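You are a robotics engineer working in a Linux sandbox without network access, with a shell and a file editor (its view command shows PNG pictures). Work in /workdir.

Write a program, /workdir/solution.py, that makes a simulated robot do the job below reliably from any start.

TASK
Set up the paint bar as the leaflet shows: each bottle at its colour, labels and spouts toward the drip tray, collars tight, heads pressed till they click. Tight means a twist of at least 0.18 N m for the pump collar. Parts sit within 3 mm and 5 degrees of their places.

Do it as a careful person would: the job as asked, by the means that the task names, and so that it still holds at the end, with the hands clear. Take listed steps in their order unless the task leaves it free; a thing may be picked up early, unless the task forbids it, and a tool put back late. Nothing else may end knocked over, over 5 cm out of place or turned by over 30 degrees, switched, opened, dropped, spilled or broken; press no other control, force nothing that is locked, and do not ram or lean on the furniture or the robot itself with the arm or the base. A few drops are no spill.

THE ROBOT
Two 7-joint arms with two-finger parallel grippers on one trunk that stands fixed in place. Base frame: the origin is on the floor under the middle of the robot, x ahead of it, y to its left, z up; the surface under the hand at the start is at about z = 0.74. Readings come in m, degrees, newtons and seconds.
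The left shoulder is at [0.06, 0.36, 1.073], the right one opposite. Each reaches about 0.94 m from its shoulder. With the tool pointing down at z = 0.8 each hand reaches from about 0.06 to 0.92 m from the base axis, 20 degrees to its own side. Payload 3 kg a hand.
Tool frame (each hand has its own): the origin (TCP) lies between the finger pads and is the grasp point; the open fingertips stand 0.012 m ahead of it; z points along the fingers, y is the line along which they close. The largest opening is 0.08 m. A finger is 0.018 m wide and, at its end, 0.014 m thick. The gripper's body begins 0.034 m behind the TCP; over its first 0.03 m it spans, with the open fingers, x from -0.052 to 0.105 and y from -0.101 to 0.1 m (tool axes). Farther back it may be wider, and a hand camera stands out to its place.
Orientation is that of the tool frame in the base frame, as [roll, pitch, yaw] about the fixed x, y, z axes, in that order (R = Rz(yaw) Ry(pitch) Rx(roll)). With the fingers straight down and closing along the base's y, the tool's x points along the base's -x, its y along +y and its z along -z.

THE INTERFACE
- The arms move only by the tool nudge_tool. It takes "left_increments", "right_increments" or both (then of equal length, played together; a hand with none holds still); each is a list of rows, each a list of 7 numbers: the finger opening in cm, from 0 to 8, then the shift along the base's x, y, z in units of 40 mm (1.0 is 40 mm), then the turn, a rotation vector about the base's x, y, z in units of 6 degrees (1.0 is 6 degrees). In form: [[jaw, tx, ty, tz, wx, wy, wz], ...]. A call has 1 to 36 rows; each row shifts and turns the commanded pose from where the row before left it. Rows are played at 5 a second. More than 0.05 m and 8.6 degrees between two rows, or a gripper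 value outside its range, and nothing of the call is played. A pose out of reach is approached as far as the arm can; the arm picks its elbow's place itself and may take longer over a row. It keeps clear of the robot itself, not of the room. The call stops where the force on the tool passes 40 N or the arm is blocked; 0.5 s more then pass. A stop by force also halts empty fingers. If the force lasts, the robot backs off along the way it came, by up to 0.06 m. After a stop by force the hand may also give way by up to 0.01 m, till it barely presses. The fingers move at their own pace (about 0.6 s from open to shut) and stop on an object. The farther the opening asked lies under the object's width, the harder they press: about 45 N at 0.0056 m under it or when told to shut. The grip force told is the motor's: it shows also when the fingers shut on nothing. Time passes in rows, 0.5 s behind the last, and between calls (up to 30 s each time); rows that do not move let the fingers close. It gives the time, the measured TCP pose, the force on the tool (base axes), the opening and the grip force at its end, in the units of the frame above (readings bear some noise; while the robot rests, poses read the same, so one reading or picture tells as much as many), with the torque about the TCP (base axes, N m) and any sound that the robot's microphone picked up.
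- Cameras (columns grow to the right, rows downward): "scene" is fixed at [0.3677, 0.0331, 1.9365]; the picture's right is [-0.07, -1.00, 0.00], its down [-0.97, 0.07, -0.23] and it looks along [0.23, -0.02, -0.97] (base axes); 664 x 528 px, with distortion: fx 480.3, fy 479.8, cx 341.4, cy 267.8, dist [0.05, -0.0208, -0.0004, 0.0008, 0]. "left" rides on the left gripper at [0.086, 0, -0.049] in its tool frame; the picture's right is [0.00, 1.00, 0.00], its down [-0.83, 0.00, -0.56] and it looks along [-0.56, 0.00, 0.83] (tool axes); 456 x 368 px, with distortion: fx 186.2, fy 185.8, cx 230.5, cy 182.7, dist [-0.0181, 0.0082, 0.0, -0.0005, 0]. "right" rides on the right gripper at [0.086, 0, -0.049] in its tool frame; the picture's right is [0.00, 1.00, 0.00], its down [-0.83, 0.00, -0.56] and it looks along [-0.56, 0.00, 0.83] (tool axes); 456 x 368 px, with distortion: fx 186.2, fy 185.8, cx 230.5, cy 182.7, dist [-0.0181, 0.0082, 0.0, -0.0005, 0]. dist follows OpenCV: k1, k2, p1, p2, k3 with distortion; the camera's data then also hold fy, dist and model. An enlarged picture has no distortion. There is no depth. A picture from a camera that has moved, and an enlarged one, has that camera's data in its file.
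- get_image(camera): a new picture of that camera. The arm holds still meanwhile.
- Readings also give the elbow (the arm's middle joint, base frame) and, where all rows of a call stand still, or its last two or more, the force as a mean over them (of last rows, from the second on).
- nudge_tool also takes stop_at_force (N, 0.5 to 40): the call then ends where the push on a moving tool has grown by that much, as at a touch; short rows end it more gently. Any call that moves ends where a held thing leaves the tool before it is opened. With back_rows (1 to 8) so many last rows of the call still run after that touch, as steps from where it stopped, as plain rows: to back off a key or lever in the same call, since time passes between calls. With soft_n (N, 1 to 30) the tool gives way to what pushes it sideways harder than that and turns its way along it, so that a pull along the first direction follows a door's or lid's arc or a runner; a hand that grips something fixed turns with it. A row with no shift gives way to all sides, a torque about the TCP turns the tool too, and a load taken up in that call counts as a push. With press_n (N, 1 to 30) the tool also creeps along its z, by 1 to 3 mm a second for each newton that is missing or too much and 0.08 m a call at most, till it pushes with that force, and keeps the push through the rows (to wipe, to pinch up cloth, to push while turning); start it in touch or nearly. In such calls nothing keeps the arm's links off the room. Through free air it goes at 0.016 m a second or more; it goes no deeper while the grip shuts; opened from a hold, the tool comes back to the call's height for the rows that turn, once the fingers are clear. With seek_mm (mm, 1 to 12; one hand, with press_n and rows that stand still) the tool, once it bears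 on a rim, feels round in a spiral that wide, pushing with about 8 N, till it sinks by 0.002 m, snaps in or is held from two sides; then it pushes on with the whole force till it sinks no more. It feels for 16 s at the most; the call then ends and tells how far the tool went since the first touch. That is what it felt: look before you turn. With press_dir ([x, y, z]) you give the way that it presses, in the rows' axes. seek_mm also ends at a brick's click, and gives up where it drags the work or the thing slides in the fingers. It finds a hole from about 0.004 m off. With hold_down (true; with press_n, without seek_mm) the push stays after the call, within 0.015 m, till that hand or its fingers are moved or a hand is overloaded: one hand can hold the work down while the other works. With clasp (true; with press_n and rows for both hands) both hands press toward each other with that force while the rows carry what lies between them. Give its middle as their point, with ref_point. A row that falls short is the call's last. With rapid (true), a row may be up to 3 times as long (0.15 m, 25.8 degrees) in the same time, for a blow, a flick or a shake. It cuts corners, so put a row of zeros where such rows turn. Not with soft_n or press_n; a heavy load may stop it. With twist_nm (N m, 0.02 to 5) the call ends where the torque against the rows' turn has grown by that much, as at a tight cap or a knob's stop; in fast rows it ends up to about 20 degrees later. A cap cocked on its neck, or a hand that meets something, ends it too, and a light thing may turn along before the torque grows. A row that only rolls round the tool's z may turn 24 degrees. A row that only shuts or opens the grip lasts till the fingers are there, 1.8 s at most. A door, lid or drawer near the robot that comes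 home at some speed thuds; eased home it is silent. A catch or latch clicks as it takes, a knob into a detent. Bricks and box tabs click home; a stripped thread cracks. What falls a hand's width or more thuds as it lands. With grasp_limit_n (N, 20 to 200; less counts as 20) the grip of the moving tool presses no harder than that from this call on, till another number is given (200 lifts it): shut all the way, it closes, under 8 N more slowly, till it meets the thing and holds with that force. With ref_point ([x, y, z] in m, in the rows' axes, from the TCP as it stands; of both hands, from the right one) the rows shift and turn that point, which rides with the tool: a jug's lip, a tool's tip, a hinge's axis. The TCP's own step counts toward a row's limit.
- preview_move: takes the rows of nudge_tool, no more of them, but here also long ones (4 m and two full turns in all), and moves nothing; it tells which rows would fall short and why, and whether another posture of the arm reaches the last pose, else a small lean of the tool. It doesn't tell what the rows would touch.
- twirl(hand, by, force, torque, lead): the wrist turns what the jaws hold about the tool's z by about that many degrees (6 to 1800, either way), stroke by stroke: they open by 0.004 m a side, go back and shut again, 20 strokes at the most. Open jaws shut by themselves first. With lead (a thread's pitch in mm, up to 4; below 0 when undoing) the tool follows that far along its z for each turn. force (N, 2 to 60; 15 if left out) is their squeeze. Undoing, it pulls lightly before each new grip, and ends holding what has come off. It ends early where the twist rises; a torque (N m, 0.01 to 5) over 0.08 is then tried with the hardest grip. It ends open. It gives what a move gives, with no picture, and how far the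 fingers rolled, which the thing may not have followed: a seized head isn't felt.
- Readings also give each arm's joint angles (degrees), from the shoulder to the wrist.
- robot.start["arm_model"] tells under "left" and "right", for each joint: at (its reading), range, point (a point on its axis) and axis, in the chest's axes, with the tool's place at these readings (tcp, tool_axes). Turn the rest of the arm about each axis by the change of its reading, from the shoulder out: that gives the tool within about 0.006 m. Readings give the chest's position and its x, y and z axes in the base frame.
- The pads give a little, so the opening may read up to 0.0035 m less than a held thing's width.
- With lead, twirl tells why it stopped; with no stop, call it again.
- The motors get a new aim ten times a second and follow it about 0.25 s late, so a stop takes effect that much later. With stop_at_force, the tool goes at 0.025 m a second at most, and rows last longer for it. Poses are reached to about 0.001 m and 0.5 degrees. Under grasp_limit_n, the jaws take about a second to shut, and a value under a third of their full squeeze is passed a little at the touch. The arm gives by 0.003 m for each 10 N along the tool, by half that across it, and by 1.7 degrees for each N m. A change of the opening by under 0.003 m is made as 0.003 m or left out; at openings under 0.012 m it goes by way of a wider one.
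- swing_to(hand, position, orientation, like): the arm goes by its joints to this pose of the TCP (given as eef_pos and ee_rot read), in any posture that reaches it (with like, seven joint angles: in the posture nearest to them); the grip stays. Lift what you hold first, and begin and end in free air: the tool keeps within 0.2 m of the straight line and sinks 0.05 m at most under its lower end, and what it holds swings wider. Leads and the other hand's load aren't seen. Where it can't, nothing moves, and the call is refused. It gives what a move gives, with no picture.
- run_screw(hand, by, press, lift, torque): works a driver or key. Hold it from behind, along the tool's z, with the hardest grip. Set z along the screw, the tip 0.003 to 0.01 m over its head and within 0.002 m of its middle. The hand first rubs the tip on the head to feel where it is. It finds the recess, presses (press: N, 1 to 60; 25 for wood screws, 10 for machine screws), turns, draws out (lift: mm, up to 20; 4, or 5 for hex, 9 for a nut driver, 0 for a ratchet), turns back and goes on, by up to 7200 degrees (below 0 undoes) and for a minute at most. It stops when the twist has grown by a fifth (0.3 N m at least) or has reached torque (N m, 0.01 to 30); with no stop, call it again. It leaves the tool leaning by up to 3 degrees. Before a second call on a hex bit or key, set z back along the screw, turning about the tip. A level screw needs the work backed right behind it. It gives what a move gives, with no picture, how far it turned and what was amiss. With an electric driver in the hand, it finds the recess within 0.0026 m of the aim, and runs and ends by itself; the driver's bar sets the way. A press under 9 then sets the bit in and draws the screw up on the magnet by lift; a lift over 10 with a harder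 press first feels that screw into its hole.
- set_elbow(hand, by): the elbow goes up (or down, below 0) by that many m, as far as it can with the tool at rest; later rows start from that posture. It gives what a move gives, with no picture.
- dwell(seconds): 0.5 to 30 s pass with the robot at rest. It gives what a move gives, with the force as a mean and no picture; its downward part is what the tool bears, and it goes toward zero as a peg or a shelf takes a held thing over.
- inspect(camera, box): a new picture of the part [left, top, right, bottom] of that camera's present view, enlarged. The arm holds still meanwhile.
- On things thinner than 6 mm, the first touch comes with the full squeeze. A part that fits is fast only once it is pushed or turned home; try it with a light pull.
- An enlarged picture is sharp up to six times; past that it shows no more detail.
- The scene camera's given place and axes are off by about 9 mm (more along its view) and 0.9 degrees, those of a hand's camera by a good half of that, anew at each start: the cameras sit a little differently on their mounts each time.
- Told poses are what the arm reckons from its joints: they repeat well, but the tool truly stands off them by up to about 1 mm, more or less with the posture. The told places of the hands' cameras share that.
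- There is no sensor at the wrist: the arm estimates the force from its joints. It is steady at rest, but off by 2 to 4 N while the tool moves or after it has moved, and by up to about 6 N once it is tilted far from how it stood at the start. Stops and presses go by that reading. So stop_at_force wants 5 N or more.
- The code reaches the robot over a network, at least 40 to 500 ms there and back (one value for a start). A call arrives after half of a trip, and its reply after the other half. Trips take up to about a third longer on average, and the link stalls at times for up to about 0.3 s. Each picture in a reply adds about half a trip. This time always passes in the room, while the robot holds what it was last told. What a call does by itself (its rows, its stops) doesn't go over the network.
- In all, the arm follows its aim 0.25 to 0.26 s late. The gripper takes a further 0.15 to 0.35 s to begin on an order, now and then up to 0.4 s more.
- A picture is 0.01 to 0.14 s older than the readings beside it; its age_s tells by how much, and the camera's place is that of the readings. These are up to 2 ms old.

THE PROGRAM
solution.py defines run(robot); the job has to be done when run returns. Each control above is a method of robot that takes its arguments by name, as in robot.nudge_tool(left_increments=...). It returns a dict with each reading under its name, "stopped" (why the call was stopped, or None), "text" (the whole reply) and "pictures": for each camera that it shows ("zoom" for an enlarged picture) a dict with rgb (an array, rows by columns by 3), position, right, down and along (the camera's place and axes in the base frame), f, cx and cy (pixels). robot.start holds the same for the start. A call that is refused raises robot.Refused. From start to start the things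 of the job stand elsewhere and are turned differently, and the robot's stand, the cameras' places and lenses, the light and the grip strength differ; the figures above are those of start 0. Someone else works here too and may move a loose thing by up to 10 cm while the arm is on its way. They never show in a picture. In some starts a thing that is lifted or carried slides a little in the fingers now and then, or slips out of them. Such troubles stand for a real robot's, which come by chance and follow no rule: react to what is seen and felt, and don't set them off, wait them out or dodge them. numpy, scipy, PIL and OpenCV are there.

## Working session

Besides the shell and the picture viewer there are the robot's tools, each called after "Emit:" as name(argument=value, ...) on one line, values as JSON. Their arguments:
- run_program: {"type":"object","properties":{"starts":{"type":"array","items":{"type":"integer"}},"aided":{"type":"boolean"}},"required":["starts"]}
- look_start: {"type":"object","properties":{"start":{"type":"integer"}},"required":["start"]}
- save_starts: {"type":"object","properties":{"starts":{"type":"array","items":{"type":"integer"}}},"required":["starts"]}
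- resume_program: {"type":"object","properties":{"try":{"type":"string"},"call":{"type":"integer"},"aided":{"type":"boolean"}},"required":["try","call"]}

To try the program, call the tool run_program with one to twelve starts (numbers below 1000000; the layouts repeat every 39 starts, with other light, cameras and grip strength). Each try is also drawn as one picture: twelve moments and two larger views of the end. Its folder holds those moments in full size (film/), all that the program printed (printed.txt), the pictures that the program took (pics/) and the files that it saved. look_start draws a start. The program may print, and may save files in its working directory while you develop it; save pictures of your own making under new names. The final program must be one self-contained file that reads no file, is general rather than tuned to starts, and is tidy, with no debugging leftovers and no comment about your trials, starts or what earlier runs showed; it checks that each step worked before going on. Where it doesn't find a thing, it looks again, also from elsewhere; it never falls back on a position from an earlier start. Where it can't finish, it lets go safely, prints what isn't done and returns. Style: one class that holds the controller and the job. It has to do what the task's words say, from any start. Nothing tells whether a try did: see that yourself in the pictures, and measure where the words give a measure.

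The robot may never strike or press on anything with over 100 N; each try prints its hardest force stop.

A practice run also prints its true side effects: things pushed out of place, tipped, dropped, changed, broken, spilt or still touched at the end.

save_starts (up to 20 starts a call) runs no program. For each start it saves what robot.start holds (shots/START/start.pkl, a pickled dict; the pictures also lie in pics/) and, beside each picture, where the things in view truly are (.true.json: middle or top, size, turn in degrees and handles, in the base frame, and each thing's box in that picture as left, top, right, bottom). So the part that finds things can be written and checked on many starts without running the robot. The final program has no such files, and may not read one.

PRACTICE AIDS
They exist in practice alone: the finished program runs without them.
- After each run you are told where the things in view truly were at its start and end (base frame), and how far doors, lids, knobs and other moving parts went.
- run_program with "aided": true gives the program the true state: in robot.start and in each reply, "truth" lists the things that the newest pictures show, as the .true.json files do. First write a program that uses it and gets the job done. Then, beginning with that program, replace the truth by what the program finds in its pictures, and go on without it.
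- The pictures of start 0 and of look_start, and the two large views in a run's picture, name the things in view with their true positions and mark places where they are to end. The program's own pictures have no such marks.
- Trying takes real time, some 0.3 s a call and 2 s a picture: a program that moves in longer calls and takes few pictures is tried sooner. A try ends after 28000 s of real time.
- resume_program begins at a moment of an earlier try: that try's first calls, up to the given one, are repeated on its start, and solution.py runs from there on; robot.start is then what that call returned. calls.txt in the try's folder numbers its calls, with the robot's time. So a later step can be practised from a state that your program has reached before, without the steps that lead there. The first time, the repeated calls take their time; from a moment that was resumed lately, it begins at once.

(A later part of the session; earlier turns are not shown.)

```bash
cd /workdir; wc -l dev/p1_vision.py dev/p2_job.py dev/p3_dev.py; awk 'length>120{print FILENAME": "FNR}' dev/p1_vision.py dev/p2_job.py
```

```text
   509 dev/p1_vision.py
  1288 dev/p2_job.py
   116 dev/p3_dev.py
  1913 total
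dev/p2_job.py: 1180
```

```bash
cd /workdir; cat dev/p1_vision.py
```

```text
"""Sets up the paint bar: stand, drip tray, grate, bottles, barrels, collars and pump heads.

Lengths are in mm and angles in degrees; poses are 4 x 4 matrices.  A part's own frame has its
origin in the middle of its foot (a barrel's: under its flange); fronts, labels and spouts
face its -y.
"""
import functools
import itertools
from types import SimpleNamespace

import cv2
import numpy as np
from scipy.linalg import eigh
from scipy.spatial.transform import Rotation

X, Y, UP = np.eye(3)
TABLE = 740.0
PAINTS = ("yellow", "blue", "green")
POCKETS = (-74.0, 0.0, 74.0)
POCKET_Y, RECESS_Y = 34.2, -35.7
RACK_PLACES = (-70.0, 0.0, 70.0)
GRATE_SLOTS = 9.18 * np.array([-10.5, -8.5, -6.5, -1.5, 1.5, 6.5, 8.5, 10.5])
UNSURE = 0.35


# ---------------------------------------------------------------------------- geometry

def shift(x=0.0, y=0.0, z=0.0):
    pose = np.eye(4)
    pose[:3, 3] = x, y, z
    return pose


def turn(x=0.0, y=0.0, z=0.0):
    """The pose of a rotation vector."""
    pose = np.eye(4)
    pose[:3, :3] = Rotation.from_rotvec([x, y, z], degrees=True).as_matrix()
    return pose


def inverse(pose):
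    return np.linalg.inv(pose)


def carry(pose, points):
    return np.asarray(points, float) @ pose[:3, :3].T + pose[:3, 3]


def rotvec(pose):
    return Rotation.from_matrix(pose[:3, :3]).as_rotvec(degrees=True)


def nudged(pose, step):
    """The pose shifted by step[:3] and turned about its own origin by step[3:]."""
    result = turn(*step[3:]) @ pose
    result[:3, 3] = pose[:3, 3] + step[:3]
    return result


def spun(pose, yaw):
    return nudged(pose, (0, 0, 0, 0, 0, yaw))


def difference(pose, origin):
    """The step that nudges origin into pose."""
    return np.r_[pose[:3, 3] - origin[:3, 3], rotvec(pose @ inverse(origin))]


def wrap(angle):
    return (angle + 180.0) % 360.0 - 180.0


def yaw_of(pose):
    return np.degrees(np.arctan2(pose[1, 0], pose[0, 0]))


def tilt_of(pose):
    return np.degrees(np.arccos(np.clip(pose[2, 2], -1.0, 1.0)))


def unit(vectors):
    return vectors / np.maximum(np.linalg.norm(vectors, axis=-1, keepdims=True), 1e-9)


def box(x0, x1, y0, y1, z0, z1):
    return False, np.array([x0, y0, z0], float), np.array([x1, y1, z1], float)


def drum(radius, z0, z1):
    return True, np.array([-radius, -radius, z0], float), np.array([radius, radius, z1], float)


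def corners(solid):
    return np.array(list(itertools.product(*zip(solid[1], solid[2]))))


def hidden(points, eye, solids, skin=0.3):
    """Which points the solids hide from the eye."""
    ray = eye - points
    ray = np.where(np.abs(ray) < 1e-9, 1e-9, ray)
    result = np.zeros(len(points), bool)
    for is_round, low, high in solids:
        first, second = (low + skin - points) / ray, (high - skin - points) / ray
        enter, leave = np.minimum(first, second).max(1), np.maximum(first, second).min(1)
        if is_round:
            a, b = (ray[:, :2] ** 2).sum(1), (points * ray)[:, :2].sum(1)
            root = b * b - a * ((points[:, :2] ** 2).sum(1) - (high[0] - skin) ** 2)
            half = np.sqrt(np.maximum(root, 0.0))
            enter, leave = np.maximum(enter, (-b - half) / a), np.minimum(leave, (half - b) / a)
        result |= (leave > np.maximum(enter, 0.0)) & (enter < 1.0)
    return result


# ---------------------------------------------------------------------------- the parts' shapes

SOLIDS = {
    "stand": [box(-118, 118, -70, 70, 0, 10), box(-118, 118, -70, -63, 0, 16),
              box(-118, -109, -70, 0, 0, 16), box(109, 118, -70, 0, 0, 16),
              box(-118, 118, -8.5, 9, 0, 16), box(-118, 118, -1.5, 9, 0, 42),
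              box(-118, 118, 59.3, 70, 0, 42)]
             + [box(x0, x1, -1.5, 70, 0, 42) for x0, x1 in ((-118, -99), (-49, -25), (25, 49), (99, 118))],
    "tray": [box(-107, 107, -25, 25, 0, 3), box(-106, 106, -26, -23, 1, 16), box(-106, 106, 23, 26, 1, 16),
             box(-108, -105, -24, 24, 1, 16), box(105, 108, -24, 24, 1, 16)],
    "grate": [box(-103, 103, -21, 21, 0, 9), box(-38.8, -35.2, -12, 12, 0, 25), box(35.2, 38.8, -12, 12, 0, 25)],
    "bottle": [box(-24, 24, -17.5, 17.5, 3, 82), box(-17.5, 17.5, -24, 24, 3, 82), box(-21.5, 21.5, -21.5, 21.5, 0, 86),
               drum(17, 80, 90), drum(13.1, 80, 111.3)],
    "barrel": [drum(2.9, -85, 0), drum(8.5, -23, 0), drum(12.5, 0, 2), drum(7, 0, 20), drum(4, 0, 38),
               drum(2.8, 0, 40)],
    "collar": [drum(17, 0.8, 14.5), drum(15.8, 0, 17)],
    "head": [drum(7.4, 0, 15), drum(13.4, 16, 25), drum(11.5, 14, 27.5), box(-3, 3, -58, 0, 17, 22.5),
             box(-2.8, 2.8, -62, -57, 9.2, 17)],
    "board": [box(-115, 115, -117.5, 117.5, 0, 6), box(-115, 115, 72.5, 112.5, 66, 96),
              box(-115, -105, 72.5, 112.5, 0, 96), box(105, 115, 72.5, 112.5, 0, 96)]
             + [box(x - half, x + half, 12.5 - half, 12.5 + half, 0, z)
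                for x in RACK_PLACES for half, z in ((6.5, 20), (3.5, 33))],
    "leaflet": [box(-210, 210, 0.51 * z - 97, 0.51 * z - 94, z, z + 3) for z in range(0, 270, 12)],
}

# The ways in which a part comes to rest when it falls.
RESTS = {
    "tray": [turn(y=angle) for angle in (4, 10, 17, 26)] + [turn(x=angle) for angle in (0, 20, 45, 90, 180)],
    "grate": [turn(y=angle) for angle in (4, 10, 17, 26)] + [turn(x=angle) for angle in (0, 20, 45, 119, 180)],
    "bottle": [turn(), turn(x=90) @ turn(z=45), turn(x=90)],
    "barrel": [turn(x=83)],
    "collar": [turn(x=angle) for angle in (0, 15, 90, 180)],
    "head": [turn(x=angle) for angle in (8, 34, 172)] + [turn(x=10) @ turn(y=angle) for angle in (68, -68, 90, -90)],
}


def line(start, end, count):
    """Samples of a straight edge: points and directions."""
    start, end = np.array(start, float), np.array(end, float)
    along = np.linspace(0.06, 0.94, count)[:, None]
    return start + (end - start) * along, np.tile(unit(end - start), (count, 1))


def rectangle(x0, x1, y0, y1, z, counts, cut=0.0):
    return ([line((x0 + cut, y, z), (x1 - cut, y, z), counts[0]) for y in (y0, y1)]
            + [line((x, y0 + cut, z), (x, y1 - cut, z), counts[1]) for x in (x0, x1)])


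def ring(radius, z, count=40):
    angle = np.arange(count) * 2 * np.pi / count
    cos, sin = np.cos(angle), np.sin(angle)
    return [(np.c_[radius * cos, radius * sin, z + 0 * cos], np.c_[-sin, cos, 0 * cos])]


def rim(radius, z, rounding, eye, count=40):
    """The outline of a drum's rounded upper edge, or with a rounding below 0 of its lower edge."""
    out, directions = ring(1, 0, count)[0]
    centres = (radius - abs(rounding)) * out + (z - rounding) * UP
    normals = unit(np.cross(eye - centres, directions))
    normals *= np.sign(normals[:, 2:] * rounding)
    shown = (normals * out).sum(1) > 0.05
    return [((centres + abs(rounding) * normals)[shown], directions[shown])]


def flanks(start, end, radius, eye, count, facing=()):
    """The outlines of a rod or cone as seen from the eye; of a rounded edge, the one between its faces."""
    start, end, (first, last) = np.array(start, float), np.array(end, float), np.broadcast_to(radius, 2)
    axis = unit(end - start)
    out = eye - start - axis * ((eye - start) @ axis)
    lean = (first + (last - first) * ((eye - start) @ axis) / ((end - start) @ axis)) / max(np.linalg.norm(out), 1e-6)
    if abs(lean) > 0.8:
        return []
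    sides = [lean * unit(out) + side * np.sqrt(1 - lean ** 2) * np.cross(axis, unit(out)) for side in (-1, 1)]
    return [line(start + first * side, end + last * side, count) for side in sides
            if all(side @ face >= 0 for face in facing)]


def outline(kind, eye):
    """The edges of a part that a camera at eye may see, as points and directions."""
    def upright(radius, z0, z1, count):
        return flanks(z0 * UP, z1 * UP, radius, eye, count)

    if kind == "stand":
        edges = rectangle(-117.8, 117.8, -1.5, 69.8, 41.7, (24, 10)) + rectangle(-118, 118, -70, 70, 0, (16, 10))
        edges += [line((-x, y, 15.9), (x, y, 15.9), 24) for x, y in ((117.8, -69.8), (109.2, -62.9))]
        edges += [line((x, -63, 15.9), (x, -8, 15.9), 8) for x in (-117.8, -109.2, 109.2, 117.8)]
        for x in POCKETS:
            edges += rectangle(x - 25, x + 25, POCKET_Y - 25, POCKET_Y + 25, 41.7, (7, 7))
            edges += rectangle(x - 22.2, x + 22.2, -1.4, 7, 41.7, (7, 3))[1:]
    elif kind == "tray":
        edges, inner, outer, foot = [], (3, 16), (0.2, 15.8), (0.5, 0.9)
        near, far = ([inner, foot], [outer, inner]) if eye[2] > 0 else ([outer], [foot])
        for out, along, reach, half, count in ((X, Y, 108, 20, 14), (Y, X, 26, 102, 30)):
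            for side in (out, -out):
                for inset, z in near if eye @ side > reach else far:
                    middle = (reach - inset) * side + z * UP
                    edges.append(line(middle - half * along, middle + half * along, count))
    elif kind == "grate":
        face = 9 if eye[2] > 0 else 0
        edges = rectangle(-103, 103, -21, 21, face, (30, 14))
        for x in GRATE_SLOTS:
            edges += rectangle(x - 2.5, x + 2.5, -16.1, 16.1, face, (1, 2), cut=2.4)
        edges += [line((x, -12, 25), (x, 12, 25), 5) for x in (-38.8, -35.2, 35.2, 38.8)]
    elif kind == "bottle":
        edges = ring(13.1, 111.3, 32) + ring(9.3, 111.3, 32)
        for out, along in ((X, Y), (Y, -X), (-X, -Y), (-Y, X)):
            corner = 17.5 * (out + along)
            edges += flanks(corner + 8 * UP, corner + 78 * UP, 6.5, eye, 16, (out, along))
            for radius, z, face in ((7.8, 82.5, UP), (2.5, 2.5, -UP)):
                middle = (24 - radius) * out + z * UP
                edges += flanks(middle - 17 * along, middle + 17 * along, radius, eye, 14, (out, face))
    elif kind == "barrel":
        edges = ring(12.45, 2) + ring(2.9, 40, 16) + upright(7, 4, 19, 8) + upright(4, 23, 37, 10)
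        edges += upright(8.5, -22, -2, 6) + upright((3.3, 8.5), -38, -23, 4) + upright(2.9, -84, -42, 10)
        edges += rim(2.9, -85.3, -1.2, eye, 12)
    elif kind == "collar":
        edges = rim(17.15, 17.5, 2.8, eye) + rim(17.15, 0, -0.8, eye) + upright(17.2, 1, 14, 6)
        edges += ring(7.5, 17, 24) + ring(13.4, 0, 32)
    elif kind == "head":
        nozzle = -59.7 * Y
        edges = rim(13.55, 27.75, 3, eye) + rim(13.55, 13.6, -2, eye) + upright(13.55, 16, 24, 4)
        edges += upright(7.55, 0, 11, 4) + rim(7.55, 0, -0.3, eye, 24) + ring(4.7, 0, 16)
        edges += flanks((0, -16, 21), (0, -52, 19.3), 4, eye, 16) + flanks((0, -58.1, 14), nozzle + 9 * UP, 4, eye, 3)
        edges += [(points + nozzle, directions) for points, directions in rim(4, 9, -0.3, eye - nozzle, 12)]
    elif kind == "board":
        edges = rectangle(-115, 115, -117.5, 117.5, 6, (24, 24)) + rectangle(-115, 115, 72.5, 112.5, 96, (24, 8))
    else:
        edges = [line((-210, y, z), (210, y, z), 30) for y, z in ((-97, 0), (38, 265))]
        edges += [line((x, -97, 0), (x, 38, 265), 24) for x in (-210, 210)]
    return np.vstack([edge[0] for edge in edges]), np.vstack([edge[1] for edge in edges])


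# ---------------------------------------------------------------------------- the parts' colours

# Mean and spread of log brightness, log red/green and log blue/green, relative to the table top.
COLOURS = {
    "table": ((0.0, 0.0, 0.0), (0.30, 0.04, 0.04)),
    "wood": ((-0.6, 0.10, -0.25), (0.22, 0.05, 0.07)),
    "hollow": ((-1.3, 0.10, -0.22), (0.30, 0.06, 0.08)),
    "white": ((0.17, -0.17, 0.035), (0.15, 0.03, 0.03)),
    "steel": ((-0.33, -0.14, 0.02), (0.20, 0.035, 0.03)),
    "slate": ((-0.08, -0.235, 0.08), (0.20, 0.025, 0.025)),
    "black": ((-1.1, -0.14, 0.05), (0.35, 0.07, 0.05)),
    "yellow": ((-0.3, 0.02, -1.15), (0.35, 0.10, 0.38)),
    "blue": ((-0.5, -0.52, 0.53), (0.30, 0.13, 0.17)),
    "green": ((-0.65, -0.55, -0.44), (0.30, 0.14, 0.16)),
}


def patch(x0, x1, y0, y1):
    return np.array(list(itertools.product(np.arange(x0, x1 + 1, 4.0), np.arange(y0, y1 + 1, 4.0))))


def border(x, y):
    return np.vstack([edge[0][:, :2] for edge in rectangle(-x, x, -y, y, 0, (int(x / 2), int(y / 2)))])


def circles(*radii):
    return np.vstack([ring(radius, 0, 16)[0][0][:, :2] for radius in radii])


def colour_pattern(kind, paint=None):
    """What a part looks like from above: weight, colours, height and points of each feature."""
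    pale = ("white", "steel")
    if kind == "stand":
        pockets = np.vstack([patch(x - 16, x + 16, 18, 50) for x in POCKETS])
        strips = np.vstack([patch(x - 18, x + 18, 0, 4) for x in POCKETS])
        walls = np.vstack([patch(x - 4, x + 4, 8, 64) for x in (-108, -37, 37, 108)])
        return [(0.3, ("wood", "black") + pale, 14, patch(-112, 112, -66, -22)), (0.4, ("wood", "hollow"), 42, walls),
                (0.2, ("hollow", "black") + PAINTS, 42, pockets), (0.1, PAINTS, 42, strips),
                (0.8, ("table", "slate"), 20, border(132, 84)), (-0.8, tuple(COLOURS), 20, border(132, 84))]
    if kind == "tray":
        return [(0.6, ("white",), 10, patch(-100, 100, -20, 20)), (0.4, pale, 10, patch(-100, 100, -20, 20)),
                (-1.0, pale + ("slate",), 10, border(118, 36))]
    if kind == "grate":
        return [(0.5, ("steel", "black"), 9, patch(-96, 96, -12, 12)),
                (0.5, pale + ("black",), 9, patch(-96, 96, -16, 16)),
                (-1.0, pale + ("slate", "black"), 9, border(113, 31))]
    if kind == "bottle":
        return ([(0.3, (paint,), z, circles(8, 17)) for z in (20, 50, 80)]
                + [(0.2, pale + ("black",), 110, circles(10)), (-0.3, (paint,), 50, circles(46))])
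    if kind == "collar":
        return [(1.0, ("black",), 13, circles(5, 11)), (-0.5, ("black",), 10, circles(28)),
                (0.5, ("table", "slate"), 10, circles(30)), (-0.5, tuple(COLOURS), 10, circles(30))]
    if kind in ("barrel", "head"):
        return [(0.6, ("white",), 14, circles(2, 7)), (0.4, pale, 14, circles(2, 7)), (-0.8, pale, 14, circles(24))]
    if kind == "board":
        heads = np.vstack([patch(x - 6, x + 6, 6, 18) for x in RACK_PLACES])
        grey = ("slate", "steel")
        return [(0.6, ("slate",), 6, patch(-104, 104, -110, -46)), (0.3, grey, 96, patch(-108, 108, 78, 106)),
                (0.1, ("white",), 46, heads), (-0.6, ("slate",), 6, border(127, 130))]
    heights = (10, 70, 130, 190)
    return ([(0.25, pale, z, patch(-200, 200, 0.51 * z - 97, 0.51 * z - 96)) for z in heights]
            + [(-0.4, pale, 20, np.vstack([patch(x, x + 40, -90, -84) for x in (-260, 220)])),
               (-0.4, pale, 0, patch(-200, 200, -112, -111))])


# ---------------------------------------------------------------------------- pictures

def gripper_solids(opening):
    """The gripper in the tool's frame."""
    solids = [box(-26, 26, -102, 102, -100, -34), box(70, 108, -17, 17, -82, -43), box(20, 75, -12, 12, -95, -60),
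              box(-52, -25, -18, 18, -90, -50), drum(50, -160, -100), drum(80, -300, -160)]
    for thick, z0, z1 in ((14, -9, 12), (20, -22, -9), (27, -34, -22)):
        solids += [box(-10.5, 10.5, opening / 2, opening / 2 + thick, z0, z1),
                   box(-10.5, 10.5, -opening / 2 - thick, -opening / 2, z0, z1)]
    return solids


def project(shot, points):
    """Pixels of points given in the camera's frame."""
    return shot.centre + shot.f * points[..., :2] / np.maximum(points[..., 2:], 1.0)


def sample(image, pixels):
    pixels = np.clip(pixels, -9, 9999).astype(np.float32)
    return cv2.remap(image, pixels[..., 0], pixels[..., 1], cv2.INTER_LINEAR)


def blot(mask, shot, pose, solids, slack):
    """Clears the mask where it shows the solids; their pose is given in the camera's frame."""
    for _, low, high in solids:
        points = carry(pose, corners((False, low - slack, high + slack)))
        cv2.fillConvexPoly(mask, cv2.convexHull(project(shot, points).astype(np.int32)), 0)


def make_shot(picture, hand, tool, opening, mount, slack):
    """A picture without distortion, in log colours, with the pixels that the gripper leaves free."""
    rgb, f = picture["rgb"], picture["f"]
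    free = np.full(rgb.shape[:2], 255, np.uint8)
    if "dist" in picture:
        told = np.array([[f, 0, picture["cx"] - 0.5], [0, picture["fy"], picture["cy"] - 0.5], [0, 0, 1]])
        wanted = np.array([told[0], [0, f, told[1, 2]], told[2]])
        rgb, free = (cv2.undistort(image, told, np.array(picture["dist"]), None, wanted) for image in (rgb, free))
    shot = SimpleNamespace(hand=hand, tool=tool, f=f, centre=np.array([picture["cx"], picture["cy"]]) - 0.5,
                           image=cv2.GaussianBlur(rgb.astype(np.float32), (0, 0), 1.0))
    blot(free, shot, inverse(mount), [box(-26, 26, -102, 102, -50, -34)] + gripper_solids(opening)[6:], slack)
    shot.free = cv2.erode((free > 250).astype(np.float32), np.ones((7, 7)), borderValue=0)
    return shot


def colour_shares(shot, camera):
    """For each colour, how likely each pixel shows it.  The table top sets the white balance."""
    image = np.log(shot.image + 12.0)
    features = np.dstack([image.mean(2), image[..., 0] - image[..., 1], image[..., 2] - image[..., 1]])
    ground = np.stack(np.meshgrid(np.arange(300, 900, 8.0), np.arange(-520, 520, 8.0), TABLE), -1)[:, :, 0]
    pixels = project(shot, carry(inverse(camera), ground))
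    seen = sample(features, pixels)[sample(shot.free, pixels) > 0.99]
    pink = seen[(np.abs(seen[:, 1] - 0.24) < 0.14) & (np.abs(seen[:, 2] + 0.11) < 0.11)]
    features -= np.median(pink, axis=0) if len(pink) > 50 else (4.9, 0.2, -0.11)
    odds = {name: np.exp(-0.5 * (((features - np.float32(mean)) / np.float32(spread)) ** 2).sum(2))
            / np.float32(np.prod(spread) ** 0.5) for name, (mean, spread) in COLOURS.items()}
    total = sum(odds.values()) + 0.02
    return {name: value / total for name, value in odds.items()}


def find_pattern(pattern, shots, cameras, area, yaws, cell=4.0):
    """How well the pattern matches at each place of the area, at its best yaw there."""
    reach = int(max(np.linalg.norm(feature[3], axis=1).max() for feature in pattern) / cell) + 2
    xs, ys = (np.arange(low - reach * cell, high + reach * cell, cell) for low, high in area)
    grid = np.stack(np.meshgrid(xs, ys, 0.0, indexing="ij"), -1)[:, :, 0]
    layers = []
    for _, colours, z, _ in pattern:
        total, weights = 0.0, 0.05
        for shot, camera in zip(shots, cameras):
            points = grid + (0, 0, TABLE + z)
            steep = (camera[2, 3] - TABLE) / np.linalg.norm(points - camera[:3, 3], axis=2)
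            pixels = project(shot, carry(inverse(camera), points))
            weight = sample(shot.free, pixels) * steep ** 4
            total = total + weight * sample(sum(shot.shares[name] for name in colours), pixels)
            weights = weights + weight
        layers.append((total / weights).astype(np.float32))
    best, best_yaw = np.full(grid.shape[:2], -9.0), np.zeros(grid.shape[:2])
    for yaw in yaws:
        score = 0.0
        for (weight, _, _, points), layer in zip(pattern, layers):
            cells = np.rint(points @ turn(z=yaw)[:2, :2].T / cell).astype(int) + reach
            kernel = np.zeros((2 * reach + 1,) * 2, np.float32)
            np.add.at(kernel, tuple(cells.T), weight / len(cells))
            score = score + cv2.filter2D(layer, -1, kernel)
        best_yaw[score > best] = yaw
        best = np.maximum(best, score)
    inner = np.s_[reach:-reach, reach:-reach]
    return best[inner], grid[inner][..., :2], best_yaw[inner]


def edge_samples(kind, pose, shot, camera, blockers):
    """The part's visible edges in a picture, and how they move there with the part and the camera."""
    eye, axes = camera[:3, 3], camera[:3, :3]
    points, directions = outline(kind, carry(inverse(pose), eye))
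    points, directions = carry(pose, points), directions @ pose[:3, :3].T
    local = carry(inverse(camera), points)
    pixels = project(shot, local)
    seen = sample(shot.free, pixels[None])[0] > 0.99
    for place, solids in [(pose, SOLIDS[kind])] + blockers:
        back = inverse(place)
        seen[seen] = ~hidden(carry(back, points[seen]), carry(back, eye), solids)
    points, directions, local, pixels = points[seen], directions[seen], local[seen], pixels[seen]
    flow = np.zeros((len(points), 2, 3))
    flow[:, 0, 0] = flow[:, 1, 1] = 1.0
    flow[:, :, 2] = -local[:, :2] / local[:, 2:]
    flow = flow * (shot.f / local[:, 2, None, None]) @ axes.T
    tangents = unit(np.einsum("nij,nj->ni", flow, directions))
    normals = np.c_[tangents[:, 1], -tangents[:, 0]]
    pull = np.einsum("ni,nij->nj", normals, flow)
    return SimpleNamespace(pixels=pixels, tangents=tangents, normals=normals, flow=flow, scale=shot.f / local[:, 2],
                           by_part=np.c_[pull, np.radians(np.cross(points - pose[:3, 3], pull))],
                           by_camera=-np.c_[pull @ axes, np.radians(np.cross(local, pull @ axes))])


def ridge_maps(shot, spread):
    """Edge strength from 0 to 1 for eight directions, widened by spread pixels."""
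    across, down = np.gradient(shot.image, axis=(1, 0))
    xx, xy, yy = ((a * b).sum(2) for a, b in ((across, across), (across, down), (down, down)))
    power = xx + yy + 1e-6
    size = 2 * int(spread) + 1
    maps = []
    for angle in np.arange(8) * np.pi / 8:
        cos, sin = float(np.cos(angle)), float(np.sin(angle))
        strength = ((xx * cos * cos + 2 * xy * cos * sin + yy * sin * sin) / power) ** 4 * power / (power + 30)
        widened = cv2.dilate(strength, cv2.getStructuringElement(cv2.MORPH_ELLIPSE, (size, size)))
        maps.append(cv2.blur(widened, (size, size)) * shot.free)
    return np.array(maps)


def search_edges(kind, poses, views, radius, plane=(X, Y)):
    """Of the poses, each shifted in the plane by up to radius, the one whose outline meets most edges."""
    steps = np.linspace(-radius, radius, 21)
    offsets = np.array(list(itertools.product(steps, steps))) @ plane
    maps = [ridge_maps(shot, 1 + 0.04 * radius * shot.f / np.linalg.norm(camera[:3, 3] - poses[0][:3, 3]))
            for shot, camera, _ in views]
    best = (-1.0, poses[0])
    for pose in poses:
        total, count = np.zeros(len(offsets)), 20
        for view, ridges in zip(views, maps):
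            edges = edge_samples(kind, pose, *view)
            pixels = np.rint(edges.pixels[:, :, None] + edges.flow @ offsets.T).astype(int)
            direction = np.rint(np.arctan2(edges.normals[:, 1], edges.normals[:, 0]) * 8 / np.pi).astype(int) % 8
            total += ridges[direction[:, None], pixels[:, 1].clip(0, ridges.shape[1] - 1),
                            pixels[:, 0].clip(0, ridges.shape[2] - 1)].sum(0)
            count += len(pixels)
        if total.max() / count > best[0]:
            best = total.max() / count, shift(*offsets[total.argmax()]) @ pose
    return best[1]


def nearest_edges(shot, edges, window):
    """The distance along each normal to the likeliest edge within the window, and whether there is one."""
    steps = np.arange(-np.ceil(window) - 1, np.ceil(window) + 1.1, 0.5)
    across = edges.pixels[:, None] + steps[None, :, None] * edges.normals[:, None]
    profile = sum(sample(shot.image, across + k * edges.tangents[:, None]) for k in (-1.5, 0, 1.5)) / 3
    slope = np.linalg.norm(profile[:, 2:] - profile[:, :-2], axis=2)
    before, middle, after = slope[:, :-2], slope[:, 1:-1], slope[:, 2:]
    steps = steps[2:-2]
    merit = (np.minimum(middle, 20) * np.exp(-0.5 * (steps / (0.6 * window)) ** 2)
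             * ((middle >= after) & (middle > before) & (middle > 3)))
    index = np.arange(len(merit)), merit.argmax(1)
    bend = np.minimum(before[index] - 2 * middle[index] + after[index], -1e-6)
    return steps[index[1]] + 0.25 * (before[index] - after[index]) / bend, merit[index] > 0


def fit_edges(kind, pose, views, spread, windows=(5, 4, 3, 2, 2), mount_spread=None, frame=None):
    """Moves the part, and optionally the camera on its mount, until its outline lies on the edges.

    spread tells how far the pose may be off along and about the frame's axes.
    Returns the pose, the mount's correction, the share of the outline that met an edge, and that
    share in the level direction where it is weakest (UNSURE where no edge tells).
    """
    change = np.eye(12)
    if frame is not None:
        change[:3, :3] = change[3:6, 3:6] = frame[:3, :3].T
        change[:3, 3:6] = frame[:3, :3].T @ np.radians(np.cross(np.eye(3), frame[:3, 3] - pose[:3, 3]).T)
    firmness = change.T @ np.diag(np.r_[spread, mount_spread or [1e-4] * 6] ** -2.0) @ change
    prior, mount = pose, np.eye(4)
    for window in windows:
        rows, gaps, found, tolerance = [], [], [], []
        for shot, camera, blockers in views:
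            edges = edge_samples(kind, pose, shot, camera @ mount, blockers)
            if len(edges.pixels):
                gap, good = nearest_edges(shot, edges, window)
                rows.append(np.c_[edges.by_part, edges.by_camera])
                gaps.append(gap)
                found.append(good)
                tolerance.append(np.maximum(1.2, 0.4 * edges.scale))
        if sum(map(len, gaps)) < 20:
            return SimpleNamespace(pose=prior, mount=np.eye(4), share=0.0, weakest=UNSURE)
        rows, gaps, found, tolerance = map(np.concatenate, (rows, gaps, found, tolerance))
        gone, step = np.r_[difference(pose, prior), difference(mount, np.eye(4))], np.zeros(12)
        for _ in range(5):
            weight = 0.3 * found / (1 + ((gaps - rows @ step) / (0.25 * window)) ** 2)
            step = np.linalg.solve(rows.T @ (weight[:, None] * rows) + firmness,
                                   rows.T @ (weight * gaps) - firmness @ gone)
        pose, mount = nudged(pose, step[:6]), mount @ nudged(np.eye(4), step[6:])
    met, ways, doubt = found & (np.abs(gaps - rows @ step) < tolerance), unit(rows[:, :3])[:, :2], 6 * np.eye(2)
    weakest = eigh(ways[met].T @ ways[met] + UNSURE * doubt, ways.T @ ways + doubt, eigvals_only=True)[0]
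    return SimpleNamespace(pose=pose, mount=mount, share=met.mean(), weakest=weakest)
```

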